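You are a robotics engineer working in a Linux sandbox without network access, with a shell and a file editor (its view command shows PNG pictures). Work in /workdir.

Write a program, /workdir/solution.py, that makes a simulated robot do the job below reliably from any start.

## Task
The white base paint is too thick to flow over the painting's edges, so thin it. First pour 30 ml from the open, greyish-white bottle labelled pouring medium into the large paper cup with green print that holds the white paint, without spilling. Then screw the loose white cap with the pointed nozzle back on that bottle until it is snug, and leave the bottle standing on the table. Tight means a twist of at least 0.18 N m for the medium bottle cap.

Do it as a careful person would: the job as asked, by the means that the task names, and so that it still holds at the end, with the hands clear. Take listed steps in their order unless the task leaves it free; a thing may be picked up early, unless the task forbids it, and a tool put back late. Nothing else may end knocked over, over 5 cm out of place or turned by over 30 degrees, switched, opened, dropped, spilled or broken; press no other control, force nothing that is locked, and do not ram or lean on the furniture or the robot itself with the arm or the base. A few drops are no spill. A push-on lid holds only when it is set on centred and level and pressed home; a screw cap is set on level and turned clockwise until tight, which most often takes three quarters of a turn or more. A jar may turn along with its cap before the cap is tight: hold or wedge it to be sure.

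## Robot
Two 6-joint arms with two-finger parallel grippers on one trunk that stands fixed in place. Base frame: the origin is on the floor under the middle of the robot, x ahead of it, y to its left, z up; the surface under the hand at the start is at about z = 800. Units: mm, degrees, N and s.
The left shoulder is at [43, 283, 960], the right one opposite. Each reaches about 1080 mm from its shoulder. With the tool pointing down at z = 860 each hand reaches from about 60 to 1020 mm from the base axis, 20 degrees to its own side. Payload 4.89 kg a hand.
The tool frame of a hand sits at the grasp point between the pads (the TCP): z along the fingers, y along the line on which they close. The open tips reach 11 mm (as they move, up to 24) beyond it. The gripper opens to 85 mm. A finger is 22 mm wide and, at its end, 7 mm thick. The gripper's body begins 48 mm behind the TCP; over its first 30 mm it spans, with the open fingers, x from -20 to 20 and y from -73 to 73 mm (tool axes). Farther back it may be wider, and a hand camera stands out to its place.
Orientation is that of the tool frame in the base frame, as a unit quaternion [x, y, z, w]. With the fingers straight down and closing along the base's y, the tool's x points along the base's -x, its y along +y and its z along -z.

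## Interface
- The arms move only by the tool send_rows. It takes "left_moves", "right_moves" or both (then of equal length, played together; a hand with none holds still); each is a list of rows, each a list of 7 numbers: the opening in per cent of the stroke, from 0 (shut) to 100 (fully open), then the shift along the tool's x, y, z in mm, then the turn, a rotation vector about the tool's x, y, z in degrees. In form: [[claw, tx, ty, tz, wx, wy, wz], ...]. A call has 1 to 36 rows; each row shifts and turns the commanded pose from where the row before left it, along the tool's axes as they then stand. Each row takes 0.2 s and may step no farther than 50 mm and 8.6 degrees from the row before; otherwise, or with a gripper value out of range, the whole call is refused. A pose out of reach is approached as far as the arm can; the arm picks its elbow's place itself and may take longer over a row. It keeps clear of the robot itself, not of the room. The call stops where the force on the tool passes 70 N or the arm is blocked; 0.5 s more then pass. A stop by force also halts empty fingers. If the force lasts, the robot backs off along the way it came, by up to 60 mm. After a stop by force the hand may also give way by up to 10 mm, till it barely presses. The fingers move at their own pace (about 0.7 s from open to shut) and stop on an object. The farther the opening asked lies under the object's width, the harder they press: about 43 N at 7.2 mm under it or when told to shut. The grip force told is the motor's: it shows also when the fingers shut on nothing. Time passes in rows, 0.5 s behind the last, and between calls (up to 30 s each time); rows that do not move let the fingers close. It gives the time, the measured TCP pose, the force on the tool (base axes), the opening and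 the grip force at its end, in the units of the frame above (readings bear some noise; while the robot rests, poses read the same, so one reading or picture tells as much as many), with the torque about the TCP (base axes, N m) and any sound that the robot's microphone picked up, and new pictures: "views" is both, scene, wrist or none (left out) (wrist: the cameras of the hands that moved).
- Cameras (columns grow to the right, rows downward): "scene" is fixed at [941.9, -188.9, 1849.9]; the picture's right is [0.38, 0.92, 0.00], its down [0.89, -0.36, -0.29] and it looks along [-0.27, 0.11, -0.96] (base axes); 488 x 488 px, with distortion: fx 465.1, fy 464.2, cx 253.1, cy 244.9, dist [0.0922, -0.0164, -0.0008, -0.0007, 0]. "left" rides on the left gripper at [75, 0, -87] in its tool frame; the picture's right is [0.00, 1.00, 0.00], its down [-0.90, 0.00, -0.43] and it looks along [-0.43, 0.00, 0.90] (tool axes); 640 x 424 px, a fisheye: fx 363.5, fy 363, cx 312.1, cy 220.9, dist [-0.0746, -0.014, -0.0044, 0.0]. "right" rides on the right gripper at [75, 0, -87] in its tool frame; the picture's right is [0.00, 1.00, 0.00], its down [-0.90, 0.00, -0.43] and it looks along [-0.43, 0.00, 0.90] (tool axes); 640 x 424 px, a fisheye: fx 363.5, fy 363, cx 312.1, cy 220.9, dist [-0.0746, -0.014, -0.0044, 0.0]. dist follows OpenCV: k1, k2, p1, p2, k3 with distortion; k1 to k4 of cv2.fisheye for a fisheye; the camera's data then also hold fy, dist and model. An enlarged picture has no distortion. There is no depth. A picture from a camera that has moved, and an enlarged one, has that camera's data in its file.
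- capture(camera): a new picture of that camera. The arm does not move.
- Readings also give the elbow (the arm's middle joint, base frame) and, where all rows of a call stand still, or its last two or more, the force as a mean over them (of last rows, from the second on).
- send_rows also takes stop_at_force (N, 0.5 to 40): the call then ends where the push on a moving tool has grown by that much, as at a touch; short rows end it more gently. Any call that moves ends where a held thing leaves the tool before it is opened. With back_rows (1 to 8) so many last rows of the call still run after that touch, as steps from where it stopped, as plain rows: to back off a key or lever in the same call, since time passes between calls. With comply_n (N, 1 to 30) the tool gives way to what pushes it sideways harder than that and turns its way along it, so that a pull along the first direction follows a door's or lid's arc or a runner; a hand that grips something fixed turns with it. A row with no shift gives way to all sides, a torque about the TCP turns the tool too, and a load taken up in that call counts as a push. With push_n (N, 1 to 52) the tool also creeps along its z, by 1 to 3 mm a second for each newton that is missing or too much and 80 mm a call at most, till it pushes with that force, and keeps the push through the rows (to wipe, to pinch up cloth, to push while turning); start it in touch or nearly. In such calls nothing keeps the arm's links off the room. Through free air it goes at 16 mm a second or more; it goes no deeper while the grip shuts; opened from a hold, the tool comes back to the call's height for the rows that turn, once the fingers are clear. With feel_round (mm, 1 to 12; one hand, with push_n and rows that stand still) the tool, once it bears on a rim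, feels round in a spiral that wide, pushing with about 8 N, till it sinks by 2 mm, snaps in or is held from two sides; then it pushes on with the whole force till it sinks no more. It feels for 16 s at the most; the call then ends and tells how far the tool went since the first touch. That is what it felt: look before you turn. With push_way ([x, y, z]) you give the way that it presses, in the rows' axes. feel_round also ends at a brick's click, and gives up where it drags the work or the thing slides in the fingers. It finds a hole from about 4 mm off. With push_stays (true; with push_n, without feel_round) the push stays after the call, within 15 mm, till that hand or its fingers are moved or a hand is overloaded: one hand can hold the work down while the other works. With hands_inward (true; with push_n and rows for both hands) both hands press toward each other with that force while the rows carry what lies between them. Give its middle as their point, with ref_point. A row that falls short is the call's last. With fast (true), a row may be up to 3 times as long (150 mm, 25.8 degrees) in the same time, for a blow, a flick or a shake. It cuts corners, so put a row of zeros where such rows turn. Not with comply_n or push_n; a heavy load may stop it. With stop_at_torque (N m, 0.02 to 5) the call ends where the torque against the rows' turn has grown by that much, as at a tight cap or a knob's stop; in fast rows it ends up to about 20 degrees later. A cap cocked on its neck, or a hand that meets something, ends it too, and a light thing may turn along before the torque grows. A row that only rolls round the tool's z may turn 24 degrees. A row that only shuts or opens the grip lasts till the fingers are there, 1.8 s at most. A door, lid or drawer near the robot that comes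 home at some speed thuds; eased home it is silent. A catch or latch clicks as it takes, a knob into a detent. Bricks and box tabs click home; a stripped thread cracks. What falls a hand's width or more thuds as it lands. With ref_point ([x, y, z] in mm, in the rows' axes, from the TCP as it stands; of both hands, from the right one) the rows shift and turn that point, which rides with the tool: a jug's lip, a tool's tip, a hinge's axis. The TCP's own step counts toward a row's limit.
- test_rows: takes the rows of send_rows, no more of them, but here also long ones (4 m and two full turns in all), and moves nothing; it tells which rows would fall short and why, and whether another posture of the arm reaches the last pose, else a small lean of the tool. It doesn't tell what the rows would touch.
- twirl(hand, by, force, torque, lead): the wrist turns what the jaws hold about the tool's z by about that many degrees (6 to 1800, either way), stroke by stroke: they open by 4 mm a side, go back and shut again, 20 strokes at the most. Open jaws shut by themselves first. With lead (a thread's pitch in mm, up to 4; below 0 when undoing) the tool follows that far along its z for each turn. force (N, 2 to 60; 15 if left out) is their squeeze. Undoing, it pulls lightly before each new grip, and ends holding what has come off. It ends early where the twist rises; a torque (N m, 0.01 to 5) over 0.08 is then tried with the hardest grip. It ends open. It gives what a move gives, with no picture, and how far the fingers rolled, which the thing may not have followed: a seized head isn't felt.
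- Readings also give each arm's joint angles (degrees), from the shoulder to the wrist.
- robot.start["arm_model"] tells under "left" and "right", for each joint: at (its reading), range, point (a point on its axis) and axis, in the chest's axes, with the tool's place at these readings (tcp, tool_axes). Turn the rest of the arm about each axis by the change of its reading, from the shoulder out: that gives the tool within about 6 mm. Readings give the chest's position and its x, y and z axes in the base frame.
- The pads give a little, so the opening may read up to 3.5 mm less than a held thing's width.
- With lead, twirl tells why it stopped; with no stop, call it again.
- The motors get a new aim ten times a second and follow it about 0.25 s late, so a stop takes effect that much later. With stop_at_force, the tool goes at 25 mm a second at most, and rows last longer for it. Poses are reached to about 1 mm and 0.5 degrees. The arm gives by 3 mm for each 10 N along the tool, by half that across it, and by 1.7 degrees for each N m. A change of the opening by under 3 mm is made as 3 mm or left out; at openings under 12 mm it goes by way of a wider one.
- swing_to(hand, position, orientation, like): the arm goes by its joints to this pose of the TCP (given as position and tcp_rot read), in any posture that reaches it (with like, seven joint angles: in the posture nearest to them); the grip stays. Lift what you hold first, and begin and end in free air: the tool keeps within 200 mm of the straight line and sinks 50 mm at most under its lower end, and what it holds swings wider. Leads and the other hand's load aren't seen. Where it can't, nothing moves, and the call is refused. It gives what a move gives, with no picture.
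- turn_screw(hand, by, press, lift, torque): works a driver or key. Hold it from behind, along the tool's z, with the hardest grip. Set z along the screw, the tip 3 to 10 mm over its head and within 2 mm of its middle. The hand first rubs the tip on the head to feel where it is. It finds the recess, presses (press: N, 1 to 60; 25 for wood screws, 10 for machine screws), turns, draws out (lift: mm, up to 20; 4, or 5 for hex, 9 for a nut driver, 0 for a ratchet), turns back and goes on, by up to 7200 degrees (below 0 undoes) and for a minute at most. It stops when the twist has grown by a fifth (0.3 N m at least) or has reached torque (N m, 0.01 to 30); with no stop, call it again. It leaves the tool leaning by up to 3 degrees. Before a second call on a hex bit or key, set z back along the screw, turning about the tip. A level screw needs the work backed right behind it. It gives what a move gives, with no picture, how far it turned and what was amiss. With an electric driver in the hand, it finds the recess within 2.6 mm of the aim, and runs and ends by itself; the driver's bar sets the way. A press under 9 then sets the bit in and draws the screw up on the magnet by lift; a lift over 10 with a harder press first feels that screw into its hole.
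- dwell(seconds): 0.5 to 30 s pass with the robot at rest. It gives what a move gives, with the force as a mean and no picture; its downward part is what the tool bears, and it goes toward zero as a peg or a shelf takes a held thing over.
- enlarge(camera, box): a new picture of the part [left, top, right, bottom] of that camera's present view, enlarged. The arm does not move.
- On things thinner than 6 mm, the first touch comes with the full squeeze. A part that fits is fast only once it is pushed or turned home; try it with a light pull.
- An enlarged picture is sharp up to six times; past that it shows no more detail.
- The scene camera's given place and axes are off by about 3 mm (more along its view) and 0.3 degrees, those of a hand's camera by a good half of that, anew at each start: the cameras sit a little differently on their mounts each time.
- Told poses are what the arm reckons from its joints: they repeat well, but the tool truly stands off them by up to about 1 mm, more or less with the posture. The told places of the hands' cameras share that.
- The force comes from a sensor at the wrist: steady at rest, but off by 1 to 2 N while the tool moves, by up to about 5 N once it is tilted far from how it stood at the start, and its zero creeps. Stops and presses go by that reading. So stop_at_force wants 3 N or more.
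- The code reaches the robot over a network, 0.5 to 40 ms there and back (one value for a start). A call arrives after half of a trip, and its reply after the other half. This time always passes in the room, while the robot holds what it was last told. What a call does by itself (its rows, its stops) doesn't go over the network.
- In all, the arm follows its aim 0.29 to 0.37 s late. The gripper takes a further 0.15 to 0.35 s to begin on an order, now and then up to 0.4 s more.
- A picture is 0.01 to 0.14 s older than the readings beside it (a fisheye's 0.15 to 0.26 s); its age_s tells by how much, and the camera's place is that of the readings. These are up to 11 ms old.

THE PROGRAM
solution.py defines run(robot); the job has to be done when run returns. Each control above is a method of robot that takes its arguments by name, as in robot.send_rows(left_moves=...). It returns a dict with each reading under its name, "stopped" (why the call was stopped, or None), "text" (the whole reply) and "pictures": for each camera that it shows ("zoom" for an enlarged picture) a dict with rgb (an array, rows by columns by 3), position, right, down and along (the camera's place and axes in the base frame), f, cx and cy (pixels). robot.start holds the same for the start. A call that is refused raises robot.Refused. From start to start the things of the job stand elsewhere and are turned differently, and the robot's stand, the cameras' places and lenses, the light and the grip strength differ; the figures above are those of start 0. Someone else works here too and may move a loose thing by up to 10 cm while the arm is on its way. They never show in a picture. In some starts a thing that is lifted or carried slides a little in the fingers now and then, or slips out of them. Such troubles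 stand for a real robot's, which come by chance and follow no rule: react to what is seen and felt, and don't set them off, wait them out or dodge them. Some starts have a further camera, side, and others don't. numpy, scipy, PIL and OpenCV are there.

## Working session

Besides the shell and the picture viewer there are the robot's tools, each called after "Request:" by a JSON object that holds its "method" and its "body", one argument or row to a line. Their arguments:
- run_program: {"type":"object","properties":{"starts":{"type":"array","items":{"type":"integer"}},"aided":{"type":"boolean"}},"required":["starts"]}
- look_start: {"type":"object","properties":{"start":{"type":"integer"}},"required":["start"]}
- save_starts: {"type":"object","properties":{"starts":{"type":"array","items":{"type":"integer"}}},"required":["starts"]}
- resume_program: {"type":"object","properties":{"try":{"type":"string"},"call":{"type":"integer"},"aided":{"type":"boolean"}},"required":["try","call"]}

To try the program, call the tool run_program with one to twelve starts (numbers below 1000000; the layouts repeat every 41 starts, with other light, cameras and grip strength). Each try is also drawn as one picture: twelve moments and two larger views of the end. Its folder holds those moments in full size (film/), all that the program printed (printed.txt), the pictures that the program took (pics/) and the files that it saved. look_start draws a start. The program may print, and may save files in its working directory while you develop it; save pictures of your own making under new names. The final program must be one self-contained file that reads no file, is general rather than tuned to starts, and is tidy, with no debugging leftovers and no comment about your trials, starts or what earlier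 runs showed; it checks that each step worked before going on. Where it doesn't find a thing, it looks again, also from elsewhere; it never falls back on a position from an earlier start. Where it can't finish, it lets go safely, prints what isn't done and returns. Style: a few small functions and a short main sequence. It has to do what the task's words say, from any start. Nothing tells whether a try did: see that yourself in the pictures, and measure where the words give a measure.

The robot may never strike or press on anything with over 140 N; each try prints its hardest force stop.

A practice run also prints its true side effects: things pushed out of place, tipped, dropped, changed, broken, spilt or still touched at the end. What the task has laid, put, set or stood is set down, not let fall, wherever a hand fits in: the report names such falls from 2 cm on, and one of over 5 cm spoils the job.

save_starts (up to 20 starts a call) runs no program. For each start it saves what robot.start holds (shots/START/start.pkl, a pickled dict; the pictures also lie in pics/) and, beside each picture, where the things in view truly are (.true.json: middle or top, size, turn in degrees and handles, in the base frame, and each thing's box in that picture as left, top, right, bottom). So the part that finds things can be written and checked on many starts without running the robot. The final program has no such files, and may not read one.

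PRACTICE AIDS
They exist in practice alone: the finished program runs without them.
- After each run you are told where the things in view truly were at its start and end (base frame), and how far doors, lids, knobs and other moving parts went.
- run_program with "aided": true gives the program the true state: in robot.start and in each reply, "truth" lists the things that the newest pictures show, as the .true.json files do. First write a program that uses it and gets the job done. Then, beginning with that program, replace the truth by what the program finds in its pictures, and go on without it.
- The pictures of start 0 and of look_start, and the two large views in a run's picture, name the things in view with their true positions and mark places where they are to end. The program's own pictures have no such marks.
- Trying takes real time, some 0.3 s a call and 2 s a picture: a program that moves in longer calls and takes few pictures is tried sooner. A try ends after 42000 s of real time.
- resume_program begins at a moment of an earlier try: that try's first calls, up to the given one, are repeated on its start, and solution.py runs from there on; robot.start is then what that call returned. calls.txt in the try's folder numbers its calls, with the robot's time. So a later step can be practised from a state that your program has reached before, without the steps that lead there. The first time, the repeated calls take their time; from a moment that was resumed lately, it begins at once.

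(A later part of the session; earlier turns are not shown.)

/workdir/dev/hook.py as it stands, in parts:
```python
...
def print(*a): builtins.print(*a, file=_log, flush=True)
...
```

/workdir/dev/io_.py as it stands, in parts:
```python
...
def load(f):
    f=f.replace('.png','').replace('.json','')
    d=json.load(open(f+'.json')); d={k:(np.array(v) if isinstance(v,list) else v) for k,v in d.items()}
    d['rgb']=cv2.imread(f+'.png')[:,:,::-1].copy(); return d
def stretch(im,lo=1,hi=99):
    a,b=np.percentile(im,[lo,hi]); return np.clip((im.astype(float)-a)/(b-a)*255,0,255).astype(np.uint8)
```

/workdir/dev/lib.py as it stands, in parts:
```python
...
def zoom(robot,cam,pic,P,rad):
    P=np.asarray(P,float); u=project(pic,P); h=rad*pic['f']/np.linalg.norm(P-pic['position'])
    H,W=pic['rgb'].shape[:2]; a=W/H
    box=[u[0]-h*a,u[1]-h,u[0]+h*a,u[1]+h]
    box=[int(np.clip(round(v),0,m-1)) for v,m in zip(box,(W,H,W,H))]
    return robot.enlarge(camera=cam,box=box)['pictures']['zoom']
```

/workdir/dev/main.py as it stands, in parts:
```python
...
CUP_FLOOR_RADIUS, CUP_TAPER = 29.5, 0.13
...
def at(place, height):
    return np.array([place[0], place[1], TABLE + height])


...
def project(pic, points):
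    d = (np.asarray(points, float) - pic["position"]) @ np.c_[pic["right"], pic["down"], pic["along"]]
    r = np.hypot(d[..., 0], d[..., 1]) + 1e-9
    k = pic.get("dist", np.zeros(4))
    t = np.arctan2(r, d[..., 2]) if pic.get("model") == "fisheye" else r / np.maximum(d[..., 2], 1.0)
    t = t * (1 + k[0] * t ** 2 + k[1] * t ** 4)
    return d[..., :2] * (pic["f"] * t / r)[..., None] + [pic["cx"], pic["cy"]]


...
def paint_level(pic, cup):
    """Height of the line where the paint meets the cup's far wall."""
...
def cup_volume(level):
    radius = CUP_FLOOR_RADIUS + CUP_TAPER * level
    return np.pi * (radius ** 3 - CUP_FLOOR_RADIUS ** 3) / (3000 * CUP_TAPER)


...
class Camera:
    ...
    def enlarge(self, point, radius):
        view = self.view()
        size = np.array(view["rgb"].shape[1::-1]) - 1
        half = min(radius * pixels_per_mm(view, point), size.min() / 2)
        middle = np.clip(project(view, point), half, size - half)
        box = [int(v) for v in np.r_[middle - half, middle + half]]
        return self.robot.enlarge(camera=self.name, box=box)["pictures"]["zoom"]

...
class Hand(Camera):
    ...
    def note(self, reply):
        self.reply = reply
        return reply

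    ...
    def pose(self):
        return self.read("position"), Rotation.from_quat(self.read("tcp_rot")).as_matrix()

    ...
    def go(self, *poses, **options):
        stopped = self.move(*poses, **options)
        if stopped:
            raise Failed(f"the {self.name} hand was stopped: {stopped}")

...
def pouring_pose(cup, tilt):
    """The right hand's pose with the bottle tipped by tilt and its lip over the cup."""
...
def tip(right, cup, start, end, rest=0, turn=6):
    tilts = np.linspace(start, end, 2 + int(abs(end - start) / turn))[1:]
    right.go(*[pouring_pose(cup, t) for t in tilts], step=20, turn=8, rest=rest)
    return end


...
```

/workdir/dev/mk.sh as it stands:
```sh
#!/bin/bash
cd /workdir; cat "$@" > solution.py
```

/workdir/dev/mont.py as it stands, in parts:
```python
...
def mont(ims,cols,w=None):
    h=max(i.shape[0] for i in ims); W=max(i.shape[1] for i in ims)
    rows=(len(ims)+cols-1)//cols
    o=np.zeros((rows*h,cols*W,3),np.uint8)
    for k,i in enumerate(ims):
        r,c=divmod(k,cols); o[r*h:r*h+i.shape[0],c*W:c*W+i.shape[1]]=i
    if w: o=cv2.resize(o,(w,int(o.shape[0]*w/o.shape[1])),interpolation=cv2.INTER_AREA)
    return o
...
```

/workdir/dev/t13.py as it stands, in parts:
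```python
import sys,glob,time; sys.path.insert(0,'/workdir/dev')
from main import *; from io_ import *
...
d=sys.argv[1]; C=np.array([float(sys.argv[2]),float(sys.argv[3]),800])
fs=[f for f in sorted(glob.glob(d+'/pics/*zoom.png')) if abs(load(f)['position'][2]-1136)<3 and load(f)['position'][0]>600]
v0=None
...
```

Request:
{"method": "run_program", "body": {
  "starts": [2,3,4,5,6,7],
  "aided": true
}}

```text
start 2: the program ran to its end; ended at 178 s after 140 calls; force stops 0; side effects: none; picture: runs/011_start2/film.png
truly, at the start (base frame, mm): pouring medium bottle middle [1001.0, -95.0, 880.0], turned -101.0 degrees; large white paint cup middle [888.0, -39.0, 842.0], turned 56.0 degrees; pressure knob middle [769.0, -352.0, 968.0], turned to 120.0 degrees (shut 0.0, open 240.0); turquoise paint bottle cap middle [400.0, -580.0, 944.0], turned -68.0 degrees; air hose middle [541.0, -266.0, 804.0]; airbrush middle [560.0, 209.0, 806.0], turned 82.0 degrees; yellow paint bottle cap middle [290.0, -580.0, 944.0], turned -89.0 degrees; turquoise paint bottle middle [400.0, -580.0, 874.0], turned -68.0 degrees; compressor switch middle [783.0, -485.0, 893.0], turned to 14.0 degrees (shut 14.0, open -14.0)
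truly, at the end (base frame, mm): pouring medium bottle middle [440.0, 201.0, 880.0], turned -56.0 degrees; large white paint cup middle [888.0, -39.0, 842.0], turned 56.0 degrees; medium bottle cap middle [440.0, 201.0, 972.0], turned -27.0 degrees; airbrush middle [560.0, 209.0, 806.0], turned 82.0 degrees; airbrush trigger middle [593.0, 215.0, 807.0], slid to -0.0 (shut 0.0, open 4.0); painting spatula middle [674.0, -25.0, 807.0], turned -9.0 degrees; navy paint cup middle [632.0, 563.0, 827.0], turned -90.0 degrees; salmon paint cup middle [597.0, 650.0, 827.0], turned -90.0 degrees; crumpled paper towel middle [643.0, -121.0, 808.0]
truly, parts that move: pressure knob turns from 0 (shut) to 240 (open) degrees: 120 at the start, 120 to 120 on the way, 120 at the end; compressor switch turns from 14 (shut) to -14 (open) degrees: 14 at the start, 14 to 14 on the way, 14 at the end; first leg lock turns from 0 (shut) to 70 (open) degrees: -0 at the start, -0 to -0 on the way, -0 at the end; first tripod leg slides from 0 (shut) to 180 (open) mm: -0 at the start, -0 to -0 on the way, -0 at the end; airbrush trigger slides from 0 (shut) to 4 (open) mm: -0 at the start, -0 to -0 on the way, -0 at the end

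start 3: the program ran to its end; ended at 188 s after 151 calls; force stops 0; side effects: none; picture: runs/011_start3/film.png
truly, at the start (base frame, mm): pouring medium bottle middle [990.0, -41.0, 880.0], turned 49.0 degrees; large white paint cup middle [865.0, 11.0, 842.0], turned -90.0 degrees; pressure knob middle [769.0, -302.0, 968.0], turned to 120.0 degrees (shut 0.0, open 240.0); air hose middle [541.0, -216.0, 804.0]; airbrush middle [560.0, 259.0, 806.0], turned 82.0 degrees; turquoise paint bottle cap middle [400.0, -530.0, 944.0], turned -68.0 degrees; crumpled paper towel middle [643.0, -71.0, 808.0]; medium bottle cap middle [700.0, 120.0, 823.0], turned -90.0 degrees; painting spatula middle [674.0, 25.0, 807.0], turned -9.0 degrees; small empty cup middle [250.0, -260.0, 827.0], turned -90.0 degrees; kitchen scale middle [325.0, -390.0, 809.0], turned -90.0 degrees; yellow paint bottle cap middle [290.0, -530.0, 944.0], turned -89.0 degrees; compressor switch middle [783.0, -435.0, 893.0], turned to 14.0 degrees (shut 14.0, open -14.0); turquoise paint bottle middle [400.0, -530.0, 874.0], turned -68.0 degrees
truly, at the end (base frame, mm): pouring medium bottle middle [440.0, 200.0, 880.0], turned 99.0 degrees; large white paint cup middle [865.0, 11.0, 842.0], turned -90.0 degrees; medium bottle cap middle [440.0, 200.0, 972.0], turned -19.0 degrees; airbrush middle [560.0, 259.0, 806.0], turned 82.0 degrees; painting spatula middle [674.0, 25.0, 807.0], turned -9.0 degrees; crumpled paper towel middle [643.0, -71.0, 808.0]; navy paint cup middle [632.0, 613.0, 827.0], turned -90.0 degrees; small empty cup middle [250.0, -260.0, 827.0], turned -90.0 degrees; salmon paint cup middle [597.0, 700.0, 827.0], turned -90.0 degrees
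truly, parts that move: pressure knob turns from 0 (shut) to 240 (open) degrees: 120 at the start, 120 to 120 on the way, 120 at the end; compressor switch turns from 14 (shut) to -14 (open) degrees: 14 at the start, 14 to 14 on the way, 14 at the end; first leg lock turns from 0 (shut) to 70 (open) degrees: -0 at the start, -0 to -0 on the way, -0 at the end; first tripod leg slides from 0 (shut) to 180 (open) mm: -0 at the start, -0 to -0 on the way, -0 at the end; airbrush trigger slides from 0 (shut) to 4 (open) mm: -0 at the start, -0 to -0 on the way, -0 at the end; camcorder screen turns from 0 (shut) to 90 (open) degrees: -0 at the start, -0 to -0 on the way, -0 at the end

start 4: the program ran to its end; ended at 194 s after 154 calls; force stops 0; side effects: none; picture: runs/011_start4/film.png
truly, at the start (base frame, mm): pouring medium bottle middle [1005.0, -54.0, 880.0], turned 71.0 degrees; large white paint cup middle [871.0, -100.0, 842.0], turned -60.0 degrees; pressure knob middle [769.0, -352.0, 968.0], turned to 120.0 degrees (shut 0.0, open 240.0); air hose middle [541.0, -266.0, 804.0]; airbrush middle [560.0, 209.0, 806.0], turned 82.0 degrees; crumpled paper towel middle [643.0, -121.0, 808.0]; bleed valve middle [769.0, -352.0, 864.0], slid to -0.0 (shut 0.0, open 4.0); painting spatula middle [674.0, -25.0, 807.0], turned -9.0 degrees; medium bottle cap middle [700.0, 70.0, 823.0], turned -90.0 degrees; small empty cup middle [250.0, -310.0, 827.0], turned -90.0 degrees; turquoise paint bottle cap middle [400.0, -580.0, 944.0], turned -68.0 degrees; stir stick middle [746.0, -105.0, 801.0], turned 2.0 degrees; wet painting middle [768.0, 321.0, 826.0], turned -96.0 degrees; kitchen scale middle [325.0, -440.0, 809.0], turned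 -90.0 degrees
truly, at the end (base frame, mm): pouring medium bottle middle [441.0, 201.0, 880.0], turned 124.0 degrees; large white paint cup middle [871.0, -100.0, 842.0], turned -60.0 degrees; medium bottle cap middle [441.0, 201.0, 972.0], turned -19.0 degrees; airbrush middle [560.0, 209.0, 806.0], turned 82.0 degrees; airbrush trigger middle [593.0, 215.0, 807.0], slid to -0.0 (shut 0.0, open 4.0); painting spatula middle [674.0, -25.0, 807.0], turned -9.0 degrees; navy paint cup middle [632.0, 563.0, 827.0], turned -90.0 degrees; salmon paint cup middle [597.0, 650.0, 827.0], turned -90.0 degrees; crumpled paper towel middle [643.0, -121.0, 808.0]
truly, parts that move: pressure knob turns from 0 (shut) to 240 (open) degrees: 120 at the start, 120 to 120 on the way, 120 at the end; bleed valve slides from 0 (shut) to 4 (open) mm: -0 at the start, -0 to -0 on the way, -0 at the end; first leg lock turns from 0 (shut) to 70 (open) degrees: -0 at the start, -0 to -0 on the way, -0 at the end; first tripod leg slides from 0 (shut) to 180 (open) mm: -0 at the start, -0 to -0 on the way, -0 at the end; airbrush trigger slides from 0 (shut) to 4 (open) mm: -0 at the start, -0 to -0 on the way, -0 at the end; compressor switch turns from 14 (shut) to -14 (open) degrees: 14 at the start, 14 to 14 on the way, 14 at the end

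start 5: the program ran to its end; ended at 208 s after 168 calls; force stops 0; side effects: none; picture: runs/011_start5/film.png
truly, at the start (base frame, mm): pouring medium bottle middle [955.0, -13.0, 880.0], turned -16.0 degrees; large white paint cup middle [856.0, -81.0, 842.0], turned -177.0 degrees; pressure knob middle [769.0, -352.0, 968.0], turned to 120.0 degrees (shut 0.0, open 240.0); airbrush middle [560.0, 209.0, 806.0], turned 82.0 degrees; bleed valve middle [769.0, -352.0, 864.0], slid to -0.0 (shut 0.0, open 4.0); air hose middle [541.0, -266.0, 804.0]; medium bottle cap middle [700.0, 70.0, 823.0], turned -90.0 degrees; compressor switch middle [783.0, -485.0, 893.0], turned to 14.0 degrees (shut 14.0, open -14.0); painting spatula middle [674.0, -25.0, 807.0], turned -9.0 degrees; crumpled paper towel middle [643.0, -121.0, 808.0]; turquoise paint bottle cap middle [400.0, -580.0, 944.0], turned -68.0 degrees; wet painting middle [768.0, 321.0, 826.0], turned -96.0 degrees; air compressor middle [821.0, -430.0, 897.0], turned -90.0 degrees
truly, at the end (base frame, mm): pouring medium bottle middle [442.0, 205.0, 880.0], turned 21.0 degrees; large white paint cup middle [856.0, -81.0, 842.0], turned -177.0 degrees; medium bottle cap middle [442.0, 205.0, 972.0], turned -30.0 degrees; airbrush middle [560.0, 209.0, 806.0], turned 82.0 degrees; airbrush trigger middle [593.0, 215.0, 807.0], slid to -0.0 (shut 0.0, open 4.0); painting spatula middle [674.0, -25.0, 807.0], turned -9.0 degrees; navy paint cup middle [632.0, 563.0, 827.0], turned -90.0 degrees; salmon paint cup middle [597.0, 650.0, 827.0], turned -90.0 degrees; crumpled paper towel middle [643.0, -121.0, 808.0]
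truly, parts that move: pressure knob turns from 0 (shut) to 240 (open) degrees: 120 at the start, 120 to 120 on the way, 120 at the end; bleed valve slides from 0 (shut) to 4 (open) mm: -0 at the start, -0 to -0 on the way, -0 at the end; compressor switch turns from 14 (shut) to -14 (open) degrees: 14 at the start, 14 to 14 on the way, 14 at the end; first leg lock turns from 0 (shut) to 70 (open) degrees: -0 at the start, -0 to -0 on the way, -0 at the end; first tripod leg slides from 0 (shut) to 180 (open) mm: -0 at the start, -0 to -0 on the way, -0 at the end; airbrush trigger slides from 0 (shut) to 4 (open) mm: -0 at the start, -0 to -0 on the way, -0 at the end

start 6: the program ran to its end; ended at 11 s after 23 calls; force stops 0; side effects: none; picture: runs/011_start6/film.png
truly, at the start (base frame, mm): pouring medium bottle middle [984.0, -20.0, 880.0], turned -162.0 degrees; large white paint cup middle [871.0, -43.0, 842.0], turned -13.0 degrees; airbrush middle [560.0, 259.0, 806.0], turned 82.0 degrees; pressure knob middle [769.0, -302.0, 968.0], turned to 120.0 degrees (shut 0.0, open 240.0); medium bottle cap middle [700.0, 120.0, 823.0], turned -90.0 degrees; air hose middle [541.0, -216.0, 804.0]; turquoise paint bottle cap middle [400.0, -530.0, 944.0], turned -68.0 degrees; wet painting middle [768.0, 371.0, 826.0], turned -96.0 degrees; painting spatula middle [674.0, 25.0, 807.0], turned -9.0 degrees; bleed valve middle [769.0, -302.0, 864.0], slid to -0.0 (shut 0.0, open 4.0)
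truly, at the end (base frame, mm): pouring medium bottle middle [984.0, -20.0, 880.0], turned -162.0 degrees; large white paint cup middle [871.0, -43.0, 842.0], turned -13.0 degrees; painting spatula middle [674.0, 25.0, 807.0], turned -9.0 degrees; medium bottle cap middle [700.0, 120.0, 823.0], turned -90.0 degrees; crumpled paper towel middle [643.0, -71.0, 808.0]; stir stick middle [746.0, -55.0, 801.0], turned 2.0 degrees; airbrush middle [560.0, 259.0, 806.0], turned 82.0 degrees; airbrush trigger middle [593.0, 265.0, 807.0], slid to -0.0 (shut 0.0, open 4.0); offset spatula middle [934.0, 132.0, 807.0], turned 17.0 degrees; first leg lock middle [927.0, 204.0, 877.0], turned to -0.0 degrees (shut 0.0, open 70.0); first tripod leg middle [952.0, 229.0, 901.0], slid to -0.0 (shut 0.0, open 180.0); air hose middle [541.0, -216.0, 804.0]; pressure knob middle [769.0, -302.0, 968.0], turned to 120.0 degrees (shut 0.0, open 240.0); wet painting middle [768.0, 371.0, 826.0], turned -96.0 degrees; navy paint cup middle [632.0, 613.0, 827.0], turned -90.0 degrees; bleed valve middle [769.0, -302.0, 864.0], slid to -0.0 (shut 0.0, open 4.0)
truly, parts that move: pressure knob turns from 0 (shut) to 240 (open) degrees: 120 at the start, 120 to 120 on the way, 120 at the end; bleed valve slides from 0 (shut) to 4 (open) mm: -0 at the start, -0 to -0 on the way, -0 at the end; first leg lock turns from 0 (shut) to 70 (open) degrees: -0 at the start, -0 to -0 on the way, -0 at the end; first tripod leg slides from 0 (shut) to 180 (open) mm: -0 at the start, -0 to -0 on the way, -0 at the end; airbrush trigger slides from 0 (shut) to 4 (open) mm: -0 at the start, -0 to -0 on the way, -0 at the end

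start 7: the program ran to its end; ended at 11 s after 23 calls; force stops 0; side effects: none; picture: runs/011_start7/film.png
truly, at the start (base frame, mm): pouring medium bottle middle [1008.0, -38.0, 880.0], turned -174.0 degrees; large white paint cup middle [854.0, -86.0, 842.0], turned 80.0 degrees; pressure knob middle [769.0, -352.0, 968.0], turned to 120.0 degrees (shut 0.0, open 240.0); air hose middle [541.0, -266.0, 804.0]; bleed valve middle [769.0, -352.0, 864.0], slid to -0.0 (shut 0.0, open 4.0); airbrush middle [560.0, 209.0, 806.0], turned 82.0 degrees; turquoise paint bottle cap middle [400.0, -580.0, 944.0], turned -68.0 degrees; crumpled paper towel middle [643.0, -121.0, 808.0]; compressor switch middle [783.0, -485.0, 893.0], turned to 14.0 degrees (shut 14.0, open -14.0); medium bottle cap middle [700.0, 70.0, 823.0], turned -90.0 degrees; painting spatula middle [674.0, -25.0, 807.0], turned -9.0 degrees
truly, at the end (base frame, mm): pouring medium bottle middle [1008.0, -38.0, 880.0], turned -174.0 degrees; large white paint cup middle [854.0, -86.0, 842.0], turned 80.0 degrees; painting spatula middle [674.0, -25.0, 807.0], turned -9.0 degrees; medium bottle cap middle [700.0, 70.0, 823.0], turned -90.0 degrees; crumpled paper towel middle [643.0, -121.0, 808.0]; stir stick middle [746.0, -105.0, 801.0], turned 2.0 degrees; airbrush middle [560.0, 209.0, 806.0], turned 82.0 degrees; airbrush trigger middle [593.0, 215.0, 807.0], slid to -0.0 (shut 0.0, open 4.0); offset spatula middle [934.0, 82.0, 807.0], turned 17.0 degrees; first leg lock middle [927.0, 154.0, 877.0], turned to -0.0 degrees (shut 0.0, open 70.0); first tripod leg middle [952.0, 179.0, 901.0], slid to -0.0 (shut 0.0, open 180.0); wet painting middle [768.0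, 321.0, 826.0], turned -96.0 degrees; air hose middle [541.0, -266.0, 804.0]; pressure knob middle [769.0, -352.0, 968.0], turned to 120.0 degrees (shut 0.0, open 240.0); navy paint cup middle [632.0, 563.0, 827.0], turned -90.0 degrees; salmon paint cup middle [597.0, 650.0, 827.0], turned -90.0 degrees
truly, parts that move: pressure knob turns from 0 (shut) to 240 (open) degrees: 120 at the start, 120 to 120 on the way, 120 at the end; bleed valve slides from 0 (shut) to 4 (open) mm: -0 at the start, -0 to -0 on the way, -0 at the end; compressor switch turns from 14 (shut) to -14 (open) degrees: 14 at the start, 14 to 14 on the way, 14 at the end; first leg lock turns from 0 (shut) to 70 (open) degrees: -0 at the start, -0 to -0 on the way, -0 at the end; first tripod leg slides from 0 (shut) to 180 (open) mm: -0 at the start, -0 to -0 on the way, -0 at the end; airbrush trigger slides from 0 (shut) to 4 (open) mm: -0 at the start, -0 to -0 on the way, -0 at the end
```

```bash
cd /workdir; for s in 2 3 4 5 6 7; do echo "== $s"; grep -v "cam z 2[0-9][0-9][0-9]\|cam z 1[89][0-9][0-9]" runs/011_start$s/log.txt | cut -c1-190 | sed 's/pouring medium bottle/B/g; s/large white paint cup/C/; s/medium bottle cap/K/'; done
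```

```text
== 2
#18 fit bottle s 0.96 at [997.8 -94.7 800. ] moved 4 err [-3.2  0.3] cam z 1097
#21 fit bottle s 0.82 at [997.4 -94.8 800. ] moved 3 err [-3.6  0.2] cam z 992
#23 t18 INHAND bottle [18.3 -0.1 32.5] tilt 0 open 57.2
#30 fit bottle s 0.89 at [441.5 203.6 800. ] moved 4 err [-3.5 -2.4] cam z 1098
#33 fit bottle s 0.92 at [444.3 204.7 800. ] moved 3 err [-0.7 -1.3] cam z 872
#35 t43 INHAND bottle [-11.1   0.1   0.4] tilt 0 open 57.2
#38 fit cup s 1.16 at [884.9 -37.9 800. ] moved 3 err [-3.1  1.1] cam z 1138
#41 fit cup s 1.19 at [885.7 -36.9 800. ] moved 1 err [-2.3  2.1] cam z 1138
onset 92.0: 11.8 24.6
   tilt 92.20 rest v 35.9
final 35.9 before 144.8
poured 35.91936311361573
#121 fit cap s 1.46 at [696.6  70.6 800. ] moved 4 err [-3.4  0.6] cam z 1017
#123 fit cap s 1.13 at [696.6  70.6 800. ] moved 0 err [-3.4  0.6] cam z 958
#125 t121 MOVED K [700.  70. 823.] -> [699.  67. 824.] tilt 0 L [693.5, 68.9, 826.3] [693.5, 68.9, 826.4] R [438.9, 200.1, 870.2] [438.9, 200.1, 870.2]
#125 t121 INHAND cap [-5.8  0.1  2.4] tilt 0 open 36.8
#128 t127 INHAND bottle [-11.1  -0.4   1.4] tilt 0 open 57.2
#130 fit neck s 0.77 at [440.1 205.5 800. ] moved 6 err [-2.9  1.5] cam z 1138
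#131 fit cap s 0.62 at [ 438.3  198.  1024.2] moved 2 err [-3.7  2. ] cam z 1138
seated at 151.60000000000002
#135 t167 INHAND bottle [-9.5 -0.9 -1.9] tilt 0 open 56.0
#135 twirl STOPPED the twist at the wrist rose to the torque asked for
['fingers rolled: 251.0', 'strokes: 4', 'stopped: the twist at the wrist rose to the torque asked for'] 149.60000000000002
END {'B': ([440.0, 201.0, 880.0], 0, [800.0, 960.0]), 'C': ([888.0, -39.0, 842.0], 0, [800.0, 884.0]), 'K': ([440.0, 201.0, 972.0], 0,
== 3
#18 fit bottle s 0.94 at [991.3 -39.1 800. ] moved 7 err [1.3 1.9] cam z 1098
#21 fit bottle s 0.76 at [992.  -39.6 800. ] moved 4 err [2.  1.4] cam z 994
#23 t17 INHAND bottle [23.1  0.1 30.1] tilt 0 open 57.4
#30 fit bottle s 0.87 at [440.5 202.7 800. ] moved 3 err [-0.5  1.7] cam z 1098
#33 fit bottle s 1.04 at [440.  202.6 800. ] moved 1 err [-1.   1.6] cam z 871
#35 t42 INHAND bottle [-9.1 -0.2 -3.6] tilt 0 open 57.0
#38 fit cup s 0.87 at [864.6   8.7 800. ] moved 2 err [-0.4 -2.3] cam z 1139
#41 fit cup s 1.03 at [863.8   9.2 800. ] moved 1 err [-1.2 -1.8] cam z 1139
onset 92.0: 2.0 11.3 13.4 20.5
   tilt 92.60 rest v 21.7
   tilt 92.60 rest v 21.7
   tilt 93.06 rest v 37.5
final 36.9 before 146.5
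poured 37.49109193735035
#133 fit cap s 1.43 at [699.9 117.6 800. ] moved 4 err [-0.1 -2.4] cam z 1018
#135 fit cap s 1.05 at [700.1 117.5 800. ] moved 0 err [ 0.1 -2.5] cam z 958
#137 t135 MOVED K [700. 120. 823.] -> [699. 117. 824.] tilt 0 L [700.0, 116.9, 826.6] [699.9, 116.9, 826.6] R [439.5, 200.2, 870.1] [439.5, 200.2, 870.1]
#137 t135 INHAND cap [ 0.9 -0.2  2.6] tilt 0 open 36.6
#140 t142 INHAND bottle [-9.  -0.5 -3.7] tilt 0 open 57.0
#142 fit neck s 0.65 at [438.7 198.  800. ] moved 2 err [-1.3 -2. ] cam z 1138
#143 fit cap s 0.75 at [ 438.5  198.1 1024. ] moved 3 err [-0.5 -2.9] cam z 1138
seated at 151.79999999999995
#146 twirl STOPPED the twist at the wrist rose to the torque asked for
['fingers rolled: 246.0', 'strokes: 4', 'stopped: the twist at the wrist rose to the torque asked for'] 148.70000000000005
END {'B': ([440.0, 200.0, 880.0], 0, [800.0, 960.0]), 'C': ([865.0, 11.0, 842.0], 0, [800.0, 884.0]), 'K': ([440.0, 200.0, 972.0], 0, 
== 4
#18 fit bottle s 0.78 at [1004.5  -52.5  800. ] moved 7 err [-0.5  1.5] cam z 1097
#21 fit bottle s 0.71 at [1006.4  -52.8  800. ] moved 5 err [1.4 1.2] cam z 993
#23 t18 INHAND bottle [21.6 -0.3 31.3] tilt 0 open 56.1
#30 fit bottle s 0.72 at [442.  203.2 800. ] moved 4 err [-1.   1.2] cam z 1098
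#33 fit bottle s 0.82 at [440.8 202.4 800. ] moved 1 err [-2.2  0.4] cam z 871
#35 t43 INHAND bottle [-9.4 -0.6 -3. ] tilt 0 open 56.1
#38 fit cup s 1.34 at [870.  -98.4 800. ] moved 7 err [-1.   1.6] cam z 1136
#41 fit cup s 1.23 at [870.1 -97.9 800. ] moved 1 err [-0.9  2.1] cam z 1137
onset 88.0: -3.5 0.8 1.1 5.1 6.1 8.1 11.1 12.2 15.5 16.8 21.0
   tilt 90.00 rest v 26.0
   tilt 90.00 rest v 30.6
final 30.4 before 145.1
poured 30.55864589799495
#135 fit cap s 1.31 at [698.1  71.2 800. ] moved 8 err [-1.9  1.2] cam z 1016
#137 fit cap s 0.86 at [697.6  71.5 800. ] moved 1 err [-2.4  1.5] cam z 956
#139 t135 INHAND cap [-3.  -1.5  0.5] tilt 0 open 36.7
#142 t141 INHAND bottle [-9.3 -0.8 -2.4] tilt 0 open 56.1
#144 fit neck s 0.80 at [439.  202.9 800. ] moved 3 err [-2.   1.9] cam z 1137
#145 fit cap s 0.66 at [ 440.1  198.9 1023. ] moved 1 err [-0.9  1.9] cam z 1137
seated at 149.89999999999998
#149 twirl STOPPED the twist at the wrist rose to the torque asked for
['fingers rolled: 246.0', 'strokes: 4', 'stopped: the twist at the wrist rose to the torque asked for'] 147.29999999999995
END {'B': ([441.0, 201.0, 880.0], 0, [800.0, 960.0]), 'C': ([871.0, -100.0, 842.0], 0, [800.0, 884.0]), 'K': ([441.0, 201.0, 972.0], 0
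== 5
#18 fit bottle s 0.96 at [952.  -14.2 800. ] moved 2 err [-3.  -1.2] cam z 1097
#21 fit bottle s 1.03 at [952.7 -13.7 800. ] moved 4 err [-2.3 -0.7] cam z 993
#23 t18 INHAND bottle [19.1  0.1 32.6] tilt 0 open 58.0
#30 fit bottle s 0.80 at [441.8 204.1 800. ] moved 4 err [-2.2 -1.9] cam z 1100
#33 fit bottle s 0.97 at [442.6 204.5 800. ] moved 1 err [-1.4 -1.5] cam z 872
#35 t44 INHAND bottle [-10.9  -0.9  -0.7] tilt 0 open 57.5
#38 fit cup s 0.89 at [859. -82. 800.] moved 5 err [ 3. -1.] cam z 1138
#41 fit cup s 1.13 at [857.4 -81.7 800. ] moved 2 err [ 1.4 -0.7] cam z 1138
onset 86.0: -3.8 -3.0 -3.5 -3.5 -3.2 -3.2 -3.5 1.3 1.7 1.3 2.2 5.7 5.8 6.7 10.5 11.0 15.0 16.0 16.4 21.5
   tilt 89.80 rest v 21.1
   tilt 89.80 rest v 30.6
final 30.7 before 146.4
poured 30.630983062920848
#149 fit cap s 1.46 at [700.8  70.1 800. ] moved 1 err [0.8 0.1] cam z 1016
#151 fit cap s 1.13 at [700.9  70.1 800. ] moved 0 err [0.9 0.1] cam z 956
#153 t148 INHAND cap [ 1.1 -0.3  1.2] tilt 0 open 36.8
#156 t154 INHAND bottle [-10.7  -0.2  -0.3] tilt 0 open 58.0
#158 fit neck s 0.62 at [441.6 203.5 800. ] moved 4 err [0.6 0.5] cam z 1136
#159 fit cap s 0.76 at [ 441.4  200.5 1022.9] moved 1 err [ 1.4 -0.5] cam z 1136
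seated at 150.29999999999995
#163 t196 INHAND bottle [-11.4   0.2   1.5] tilt 0 open 56.7
#163 twirl STOPPED the twist at the wrist rose to the torque asked for
['fingers rolled: 248.0', 'strokes: 4', 'stopped: the twist at the wrist rose to the torque asked for'] 147.5
END {'B': ([442.0, 205.0, 880.0], 0, [800.0, 960.0]), 'C': ([856.0, -81.0, 842.0], 0, [800.0, 884.0]), 'K': ([442.0, 205.0, 972.0], 0,
== 6
#18 fit bottle s 0.18 at [724.5  97.  800. ] moved 14 err [-259.5  117. ] cam z 1098
#20 fit bottle s 0.27 at [840.1  82.7 800. ] moved 1 err [-143.9  102.7] cam z 1098
#21 fit bottle s 0.30 at [723.1 -11.9 800. ] moved 1 err [-260.9    8.1] cam z 1098
#22 fit bottle s 0.23 at [739.  -14.2 800. ] moved 1 err [-245.     5.8] cam z 1098
#23 fit bottle s 0.19 at [782.3 109.1 800. ] moved 2 err [-201.7  129.1] cam z 1098
Not done: the bottle was lost
END {'B': ([984.0, -20.0, 880.0], 0, [800.0, 960.0]), 'C': ([871.0, -43.0, 842.0], 0, [800.0, 884.0]), 'K': ([700.0, 120.0, 823.0], 0,
== 7
#18 fit bottle s 0.25 at [718.8  58.8 800. ] moved 10 err [-289.2   96.8] cam z 1098
#20 fit bottle s 0.24 at [836.6  42.3 800. ] moved 1 err [-171.4   80.3] cam z 1098
#21 fit bottle s 0.18 at [777.6  69.3 800. ] moved 0 err [-230.4  107.3] cam z 1098
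#22 fit bottle s 0.30 at [709.1 -48.2 800. ] moved 1 err [-298.9  -10.2] cam z 1098
#23 fit bottle s 0.29 at [714.5 170.9 800. ] moved 3 err [-293.5  208.9] cam z 1098
Not done: the bottle was lost
END {'B': ([1008.0, -38.0, 880.0], 0, [800.0, 960.0]), 'C': ([854.0, -86.0, 842.0], 0, [800.0, 884.0]), 'K': ([700.0, 70.0, 823.0], 0,
```

```bash
cd /workdir; python3 dev/t13.py runs/011_start3 864.6 8.7 2>&1 | tail -3; cat > dev/t14.py <<'E'
import sys,glob; sys.path.insert(0,'/workdir/dev')
from main import *; from io_ import *; from mont import mont
d=sys.argv[1]; C=np.array([float(sys.argv[2]),float(sys.argv[3]),800]); n=int(sys.argv[4])
fs=[f for f in sorted(glob.glob(d+'/pics/*zoom.png')) if abs(load(f)['position'][2]-1137)<4 and load(f)['position'][0]>600]
ims=[]; v0=cup_volume(paint_level(load(fs[3]),C))
for f in fs[-n:]:
    pic=load(f); im=stretch(pic['rgb'],1,99.7)[:,:,::-1]; im=cv2.resize(im[40:560,60:580],(300,300),interpolation=cv2.INTER_AREA)
    cv2.putText(im,'%s %.1f'%(f[-12:-9],cup_volume(paint_level(pic,C))-v0),(4,14),0,.5,(0,255,255)); ims.append(im)
cv2.imwrite('v/b.png',mont(ims,5))
E
python3 dev/t14.py runs/011_start3 864.6 8.7 10; sed -n 100,128p runs/011_start3/calls.txt | tr '\n' ';'
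```

```text
136 49.80 rough 0.050 dev 0.08 v 17.7 old 17.7 fit 1.00 [863.8   9. ] 0.02 0.12
141 53.63 rough 0.050 dev 0.05 v 33.5 old 33.5 fit 0.99 [863.8   9. ] 0.02 0.12
145 53.48 rough 0.050 dev 0.05 v 32.8 old 32.8 fit 0.88 [864.3   9.7] 0.02 0.13
100 81.8 s send_rows;101 81.8 s enlarge;102 82.6 s send_rows;103 82.6 s enlarge;104 83.4 s send_rows;105 83.4 s enlarge;106 84.3 s send_rows;107 84.3 s enlarge;108 84.3 s enlarge;109 85.2 s send_rows;110 85.2 s enlarge;111 86.0 s send_rows;112 86.0 s enlarge;113 86.8 s send_rows;114 86.8 s enlarge;115 88.1 s send_rows;116 91.6 s dwell;117 91.6 s enlarge;118 94.6 s send_rows;119 95.8 s send_rows;120 99.3 s dwell;121 99.3 s enlarge;122 102.3 s send_rows;123 103.5 s send_rows;124 107.0 s dwell;125 107.0 s enlarge;126 110.6 s send_rows;127 112.8 s send_rows;128 112.8 s enlarge;
```

View /workdir/v/b.png

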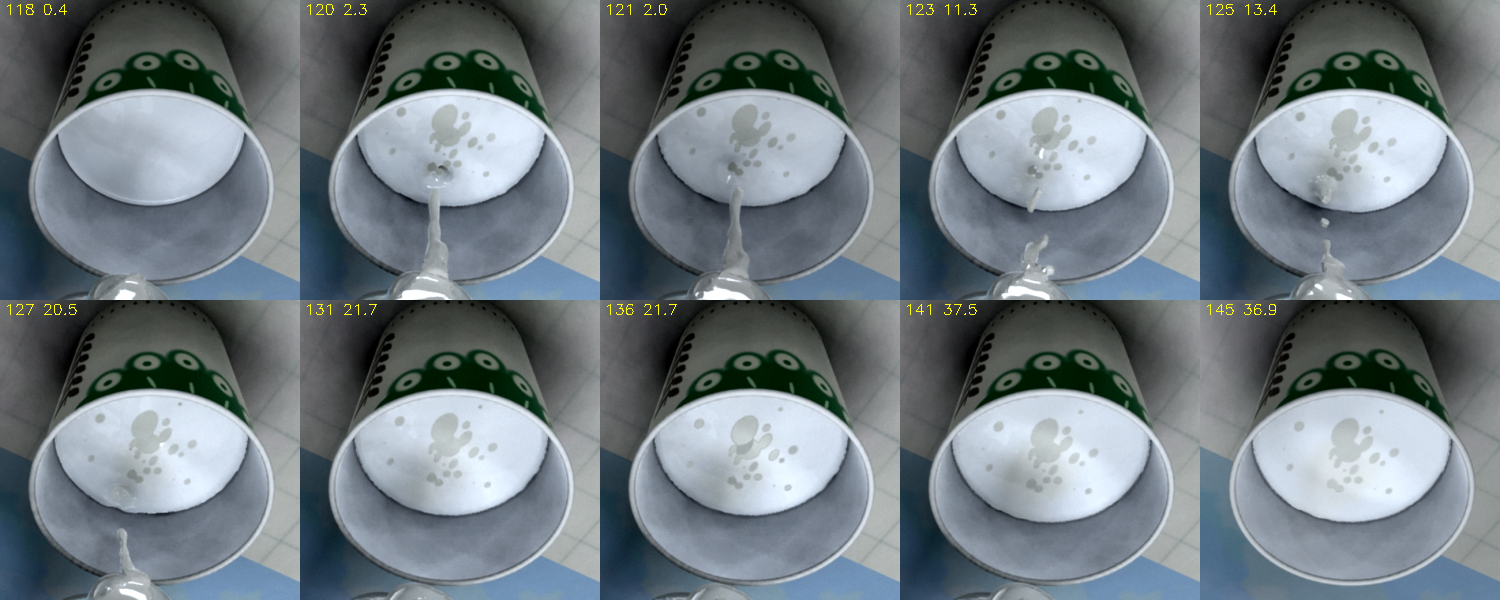

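```bash
cd /workdir; python3 - <<'E'
import sys,glob; sys.path.insert(0,'/workdir/dev')
from main import *; from io_ import *; from mont import mont
ims=[]
for s,C,n in ((2,(885.7,-36.9),5),(3,(863.8,9.2),5),(4,(870.1,-97.9),5),(5,(857.4,-81.7),5)):
    d='runs/011_start%d'%s; C=np.r_[C,800.]
    fs=[f for f in sorted(glob.glob(d+'/pics/*zoom.png')) if abs(load(f)['position'][2]-1137)<4 and load(f)['position'][0]>600]
    v0=cup_volume(paint_level(load(fs[3]),C))
    for f in [fs[3]]+fs[-4:]:
        pic=load(f); v=C-pic['position']; a0=np.arctan2(v[1],v[0])
        PH,Z=np.meshgrid(a0+np.radians(np.arange(-75,75,.5)),np.arange(58,40,-.14)); r=29.5+.13*Z
        uv=project(pic,C+np.stack([r*np.cos(PH),r*np.sin(PH),Z],-1)).astype(np.float32)
        im=stretch(cv2.remap(pic['rgb'],uv[...,0],uv[...,1],cv2.INTER_CUBIC),1,99.5)[:,:,::-1].copy()
        z=paint_level(pic,C); y=int((58-z)/.14); cv2.line(im,(0,y),(25,y),(0,0,255)); cv2.putText(im,'s%d %s %.2f %.1f'%(s,f[-12:-9],z,cup_volume(z)-v0),(4,14),0,.45,(0,255,255)); ims.append(im)
cv2.imwrite('v/b.png',mont(ims,5))
E
```

```text
(no output)
```

View /workdir/v/b.png

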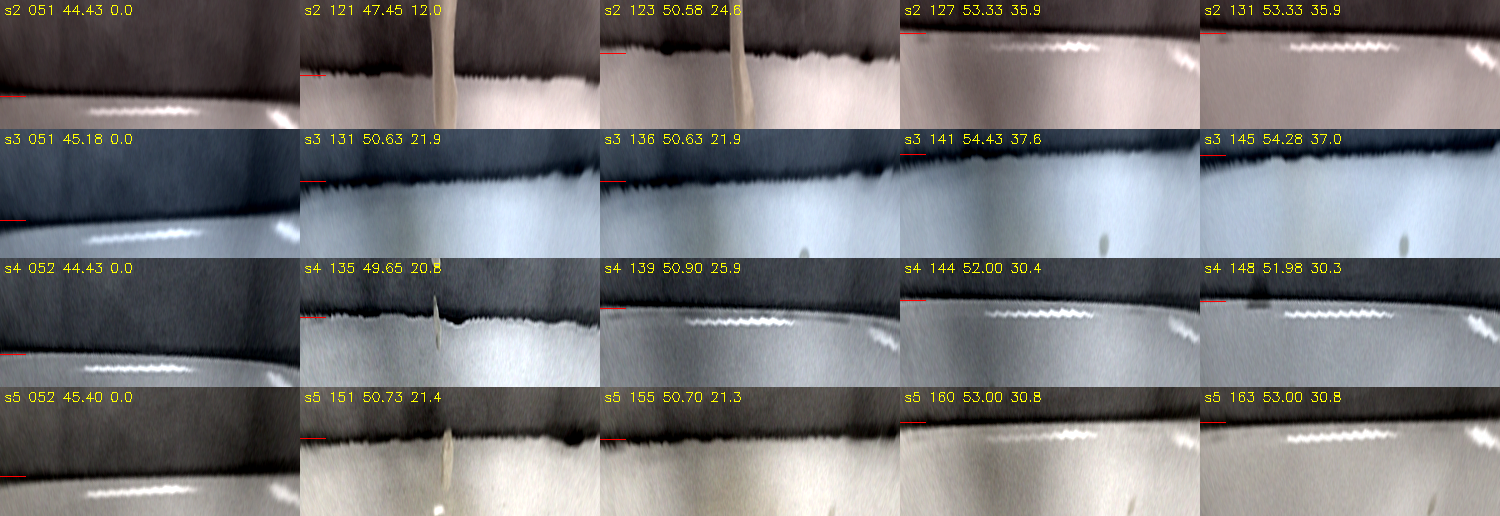

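```bash
cd /workdir; sed -n 92,118p runs/011_start2/calls.txt | tr '\n' ';'; cat > dev/e4.py <<'E'

def run(robot):
    class H(Hand):
        def __init__(s, robot, name):
            s.robot, s.name = robot, name; s.note(robot.start); s.aim = s.pose(); s.claw = 100*49/85
    r=robot.dwell(seconds=0.5); robot.start.update(r)
    robot.start['pictures']={'left':robot.capture(camera='left')['pictures']['left']}
    left=Hand(robot,'left'); right=H(robot,'right'); cup=np.array([884.9,-37.9,800])
    ts=np.arange(60,100,.05); e=[np.linalg.norm(pouring_pose(cup,t)[1]-right.aim[1]) for t in ts]
    meas=lambda: ts[np.argmin([np.linalg.norm(pouring_pose(cup,t)[1]-right.pose()[1]) for t in ts])]
    tilt=round(meas()); print('tilt',meas()); right.aim=pouring_pose(cup,tilt)
    vol=lambda: cup_volume(paint_level(left.enlarge(at(cup, 80), 85), cup))
    v0=vol(); out=[]
    for k in range(9):
        out=[]
        for j in range(4):
            right.note(robot.dwell(seconds=0.8)); out.append('%.1f'%(vol()-v0))
        print('%.1f (%.2f) t %.1f'%(tilt,meas(),right.reply['t']),*out)
        tilt=tip(right,cup,tilt,tilt+.5)
    tip(right,cup,tilt,tilt-8)
    out=[]
    for j in range(8):
        right.note(robot.dwell(seconds=1)); out.append('%.1f'%(vol()-v0))
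    print('rest',*out)
E
dev/mk.sh dev/main.py dev/e4.py
```

```text
92 80.3 s send_rows;93 80.3 s enlarge;94 81.1 s send_rows;95 81.1 s enlarge;96 82.0 s send_rows;97 82.0 s enlarge;98 82.8 s send_rows;99 82.8 s enlarge;100 83.6 s send_rows;101 83.6 s enlarge;102 84.5 s send_rows;103 84.5 s enlarge;104 85.3 s send_rows;105 85.3 s enlarge;106 86.2 s send_rows;107 86.2 s enlarge;108 86.2 s enlarge;109 87.1 s send_rows;110 87.1 s enlarge;111 88.3 s send_rows;112 91.8 s dwell;113 91.8 s enlarge;114 95.2 s send_rows;115 97.4 s send_rows;116 97.4 s enlarge;117 102.7 s send_rows;118 107.9 s send_rows;
```

Request:
{"method": "resume_program", "body": {
  "try": "011_start2",
  "call": 99
}}

```text
start 2: the program ran to its end; ended at 153 s after 101 calls; force stops 0; side effects: medium tipped; medium is still touched; picture: runs/012_start2/film.png
truly, at the start (base frame, mm): pouring medium bottle middle [1001.0, -95.0, 880.0], turned -101.0 degrees; large white paint cup middle [888.0, -39.0, 842.0], turned 56.0 degrees; pressure knob middle [769.0, -352.0, 968.0], turned to 120.0 degrees (shut 0.0, open 240.0); turquoise paint bottle cap middle [400.0, -580.0, 944.0], turned -68.0 degrees; air hose middle [541.0, -266.0, 804.0]; airbrush middle [560.0, 209.0, 806.0], turned 82.0 degrees; yellow paint bottle cap middle [290.0, -580.0, 944.0], turned -89.0 degrees; turquoise paint bottle middle [400.0, -580.0, 874.0], turned -68.0 degrees; compressor switch middle [783.0, -485.0, 893.0], turned to 14.0 degrees (shut 14.0, open -14.0)
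truly, at the end (base frame, mm): pouring medium bottle middle [891.0, -130.0, 920.0], turned -6.0 degrees; large white paint cup middle [888.0, -39.0, 842.0], turned 56.0 degrees; stir stick middle [746.0, -105.0, 801.0], turned 2.0 degrees; offset spatula middle [934.0, 82.0, 807.0], turned 17.0 degrees; pressure knob middle [769.0, -352.0, 968.0], turned to 120.0 degrees (shut 0.0, open 240.0); shallow drip dish middle [1030.0, -310.0, 806.0], turned -90.0 degrees; first leg lock middle [927.0, 154.0, 877.0], turned to -0.0 degrees (shut 0.0, open 70.0); first tripod leg middle [952.0, 179.0, 901.0], slid to -0.0 (shut 0.0, open 180.0); crumpled paper towel middle [643.0, -121.0, 808.0]; painting spatula middle [674.0, -25.0, 807.0], turned -9.0 degrees; air compressor middle [821.0, -430.0, 897.0], turned -90.0 degrees; medium bottle cap middle [700.0, 70.0, 823.0], turned -90.0 degrees; plastic paint spreader middle [1072.0, 85.0, 805.0], turned 10.0 degrees; compressor switch middle [783.0, -485.0, 893.0], turned to 14.0 degrees (shut 14.0, open -14.0); camera tripod middle [1104.0, 333.0, 1111.0], turned -90.0 degrees; white paint bottle cap middle [1250.0, -70.0, 944.0], turned -66.0 degrees
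truly, parts that move: pressure knob turns from 0 (shut) to 240 (open) degrees: 120 at the start, 120 to 120 on the way, 120 at the end; compressor switch turns from 14 (shut) to -14 (open) degrees: 14 at the start, 14 to 14 on the way, 14 at the end; first leg lock turns from 0 (shut) to 70 (open) degrees: -0 at the start, -0 to -0 on the way, -0 at the end; first tripod leg slides from 0 (shut) to 180 (open) mm: -0 at the start, -0 to -0 on the way, -0 at the end
tilt 87.89999999999841
88.0 (87.90) t 89.3 0.0 0.0 0.1 0.0
88.5 (88.45) t 95.5 -0.1 -0.1 0.0 -0.1
89.0 (88.95) t 101.7 0.1 0.1 -0.1 0.1
89.5 (89.45) t 108.0 0.0 0.1 0.1 0.1
90.0 (90.05) t 114.2 0.0 0.0 0.0 -0.1
90.5 (90.35) t 120.4 11.4 21.1 25.5 27.4
91.0 (91.00) t 126.6 32.1 36.4 36.7 37.2
91.5 (91.45) t 132.8 41.6 42.0 45.6 46.8
92.0 (91.95) t 139.0 48.0 48.9 50.9 51.9
rest 52.8 52.7 52.7 52.7 52.7 52.7 52.7 53.0
```

```bash
cd /workdir; cat > dev/res.py <<'E'

def resume(robot, cup):
    class H(Hand):
        def __init__(s, robot, name):
            s.robot, s.name = robot, name; s.note(robot.start); s.aim = s.pose(); s.claw = 100*49/85
    r=robot.dwell(seconds=0.5); robot.start.update(r)
    robot.start['pictures']={'left':robot.capture(camera='left')['pictures']['left']}
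    left=Hand(robot,'left'); right=H(robot,'right'); cup=np.array([*cup,800.])
    ts=np.arange(1,100,.05)
    tilt=ts[np.argmin([np.linalg.norm(pouring_pose(cup,t)[1]-right.pose()[1]) for t in ts])]
    return left,right,cup,tilt
def level_rough(pic, cup):
    away = cup - pic["position"]
    heights = np.arange(30, 76, 0.05)
    angle, height = np.meshgrid(np.arctan2(away[1], away[0]) + np.radians(np.arange(-55, 56)), heights)
    radius = CUP_FLOOR_RADIUS + CUP_TAPER * height
    uv = project(pic, cup + np.dstack([radius * np.cos(angle), radius * np.sin(angle), height]))
    wall = cv2.remap(pic["rgb"].astype(np.float32).mean(2), uv.astype(np.float32), None, cv2.INTER_LINEAR)
    darkening = -np.gradient(cv2.GaussianBlur(np.log(wall + 5), (0, 0), 1.5, sigmaY=5), axis=0)
    line = heights[darkening.argmax(axis=0)]; m=(line+line[::-1])/2
    x=np.arange(len(line)); res=line-np.polyval(np.polyfit(x,cv2.medianBlur(line.astype(np.float32)[None],5)[0],2),x)
    return cup_volume(np.median(m)), np.median(abs(np.diff(line[::3],2))), np.mean(np.minimum(abs(np.diff(line,2)),.3))
E
cat > dev/e5.py <<'E'
def run(robot):
    left,right,cup,tilt=resume(robot,(864.6,8.7))
    for j in range(8):
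        right.note(robot.dwell(seconds=[1,2,3,5,10,20,30,30][j])); print(right.reply['t'],'%.1f %.2f %.3f'%level_rough(left.enlarge(at(cup,70),62),cup))
E
dev/mk.sh dev/main.py dev/res.py dev/e5.py
```

```text
(no output)
```

Request:
{"method": "resume_program", "body": {
  "try": "011_start3",
  "call": 125
}}

```text
start 3: the program ran to its end; ended at 214 s after 18 calls; force stops 0; side effects: medium tipped; medium is still touched; picture: runs/013_start3/film.png
truly, at the start (base frame, mm): pouring medium bottle middle [990.0, -41.0, 880.0], turned 49.0 degrees; large white paint cup middle [865.0, 11.0, 842.0], turned -90.0 degrees; pressure knob middle [769.0, -302.0, 968.0], turned to 120.0 degrees (shut 0.0, open 240.0); air hose middle [541.0, -216.0, 804.0]; airbrush middle [560.0, 259.0, 806.0], turned 82.0 degrees; turquoise paint bottle cap middle [400.0, -530.0, 944.0], turned -68.0 degrees; crumpled paper towel middle [643.0, -71.0, 808.0]; medium bottle cap middle [700.0, 120.0, 823.0], turned -90.0 degrees; painting spatula middle [674.0, 25.0, 807.0], turned -9.0 degrees; small empty cup middle [250.0, -260.0, 827.0], turned -90.0 degrees; kitchen scale middle [325.0, -390.0, 809.0], turned -90.0 degrees; yellow paint bottle cap middle [290.0, -530.0, 944.0], turned -89.0 degrees; compressor switch middle [783.0, -435.0, 893.0], turned to 14.0 degrees (shut 14.0, open -14.0); turquoise paint bottle middle [400.0, -530.0, 874.0], turned -68.0 degrees
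truly, at the end (base frame, mm): pouring medium bottle middle [868.0, -83.0, 925.0], turned 74.0 degrees; large white paint cup middle [865.0, 11.0, 842.0], turned -90.0 degrees; stir stick middle [746.0, -55.0, 801.0], turned 2.0 degrees; pressure knob middle [769.0, -302.0, 968.0], turned to 120.0 degrees (shut 0.0, open 240.0); offset spatula middle [934.0, 132.0, 807.0], turned 17.0 degrees; crumpled paper towel middle [643.0, -71.0, 808.0]; shallow drip dish middle [1030.0, -260.0, 806.0], turned -90.0 degrees; first leg lock middle [927.0, 204.0, 877.0], turned to -0.0 degrees (shut 0.0, open 70.0); first tripod leg middle [952.0, 229.0, 901.0], slid to -0.0 (shut 0.0, open 180.0); painting spatula middle [674.0, 25.0, 807.0], turned -9.0 degrees; medium bottle cap middle [700.0, 120.0, 823.0], turned -90.0 degrees; air compressor middle [821.0, -380.0, 897.0], turned -90.0 degrees; plastic paint spreader middle [1072.0, 135.0, 805.0], turned 10.0 degrees; compressor switch middle [783.0, -435.0, 893.0], turned to 14.0 degrees (shut 14.0, open -14.0); air hose middle [541.0, -216.0, 804.0]; wet painting middle [768.0, 371.0, 826.0], turned -96.0 degrees
truly, parts that move: pressure knob turns from 0 (shut) to 240 (open) degrees: 120 at the start, 120 to 120 on the way, 120 at the end; compressor switch turns from 14 (shut) to -14 (open) degrees: 14 at the start, 14 to 14 on the way, 14 at the end; first leg lock turns from 0 (shut) to 70 (open) degrees: -0 at the start, -0 to -0 on the way, -0 at the end; first tripod leg slides from 0 (shut) to 180 (open) mm: -0 at the start, -0 to -0 on the way, -0 at the end
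109.7 184.2 0.10 0.030
112.2 184.3 0.10 0.035
115.8 184.2 0.10 0.030
121.3 184.4 0.10 0.033
131.9 184.6 0.10 0.026
152.4 184.6 0.10 0.031
183.0 184.5 0.10 0.029
213.5 184.5 0.10 0.027
```

```bash
cd /workdir; cat > dev/e6.py <<'E'
def run(robot):
    left,right,cup,tilt=resume(robot,(884.9,-37.9))
    look=lambda: level_rough(left.enlarge(at(cup,70),62),cup)
    tilt=86.; right.go(pouring_pose(cup,tilt-7)); right.note(robot.dwell(seconds=2)); v0=look()[0]; last=0
    for j in range(22):
        right.go(*[pouring_pose(cup,tilt+d) for d in (-6,-4,-2.5,-1.5,-.8,-.3,0,0,0,-7)],turn=8,rest=0)
        right.note(robot.dwell(seconds=3)); v,a,b=look(); v-=v0
        print('tilt %.1f v %.1f rough %.2f %.3f'%(tilt,v,a,b))
        if v-last<1: tilt+=.5
        last=v
        if v>45: break
E
dev/mk.sh dev/main.py dev/res.py dev/e6.py
```

```text
(no output)
```

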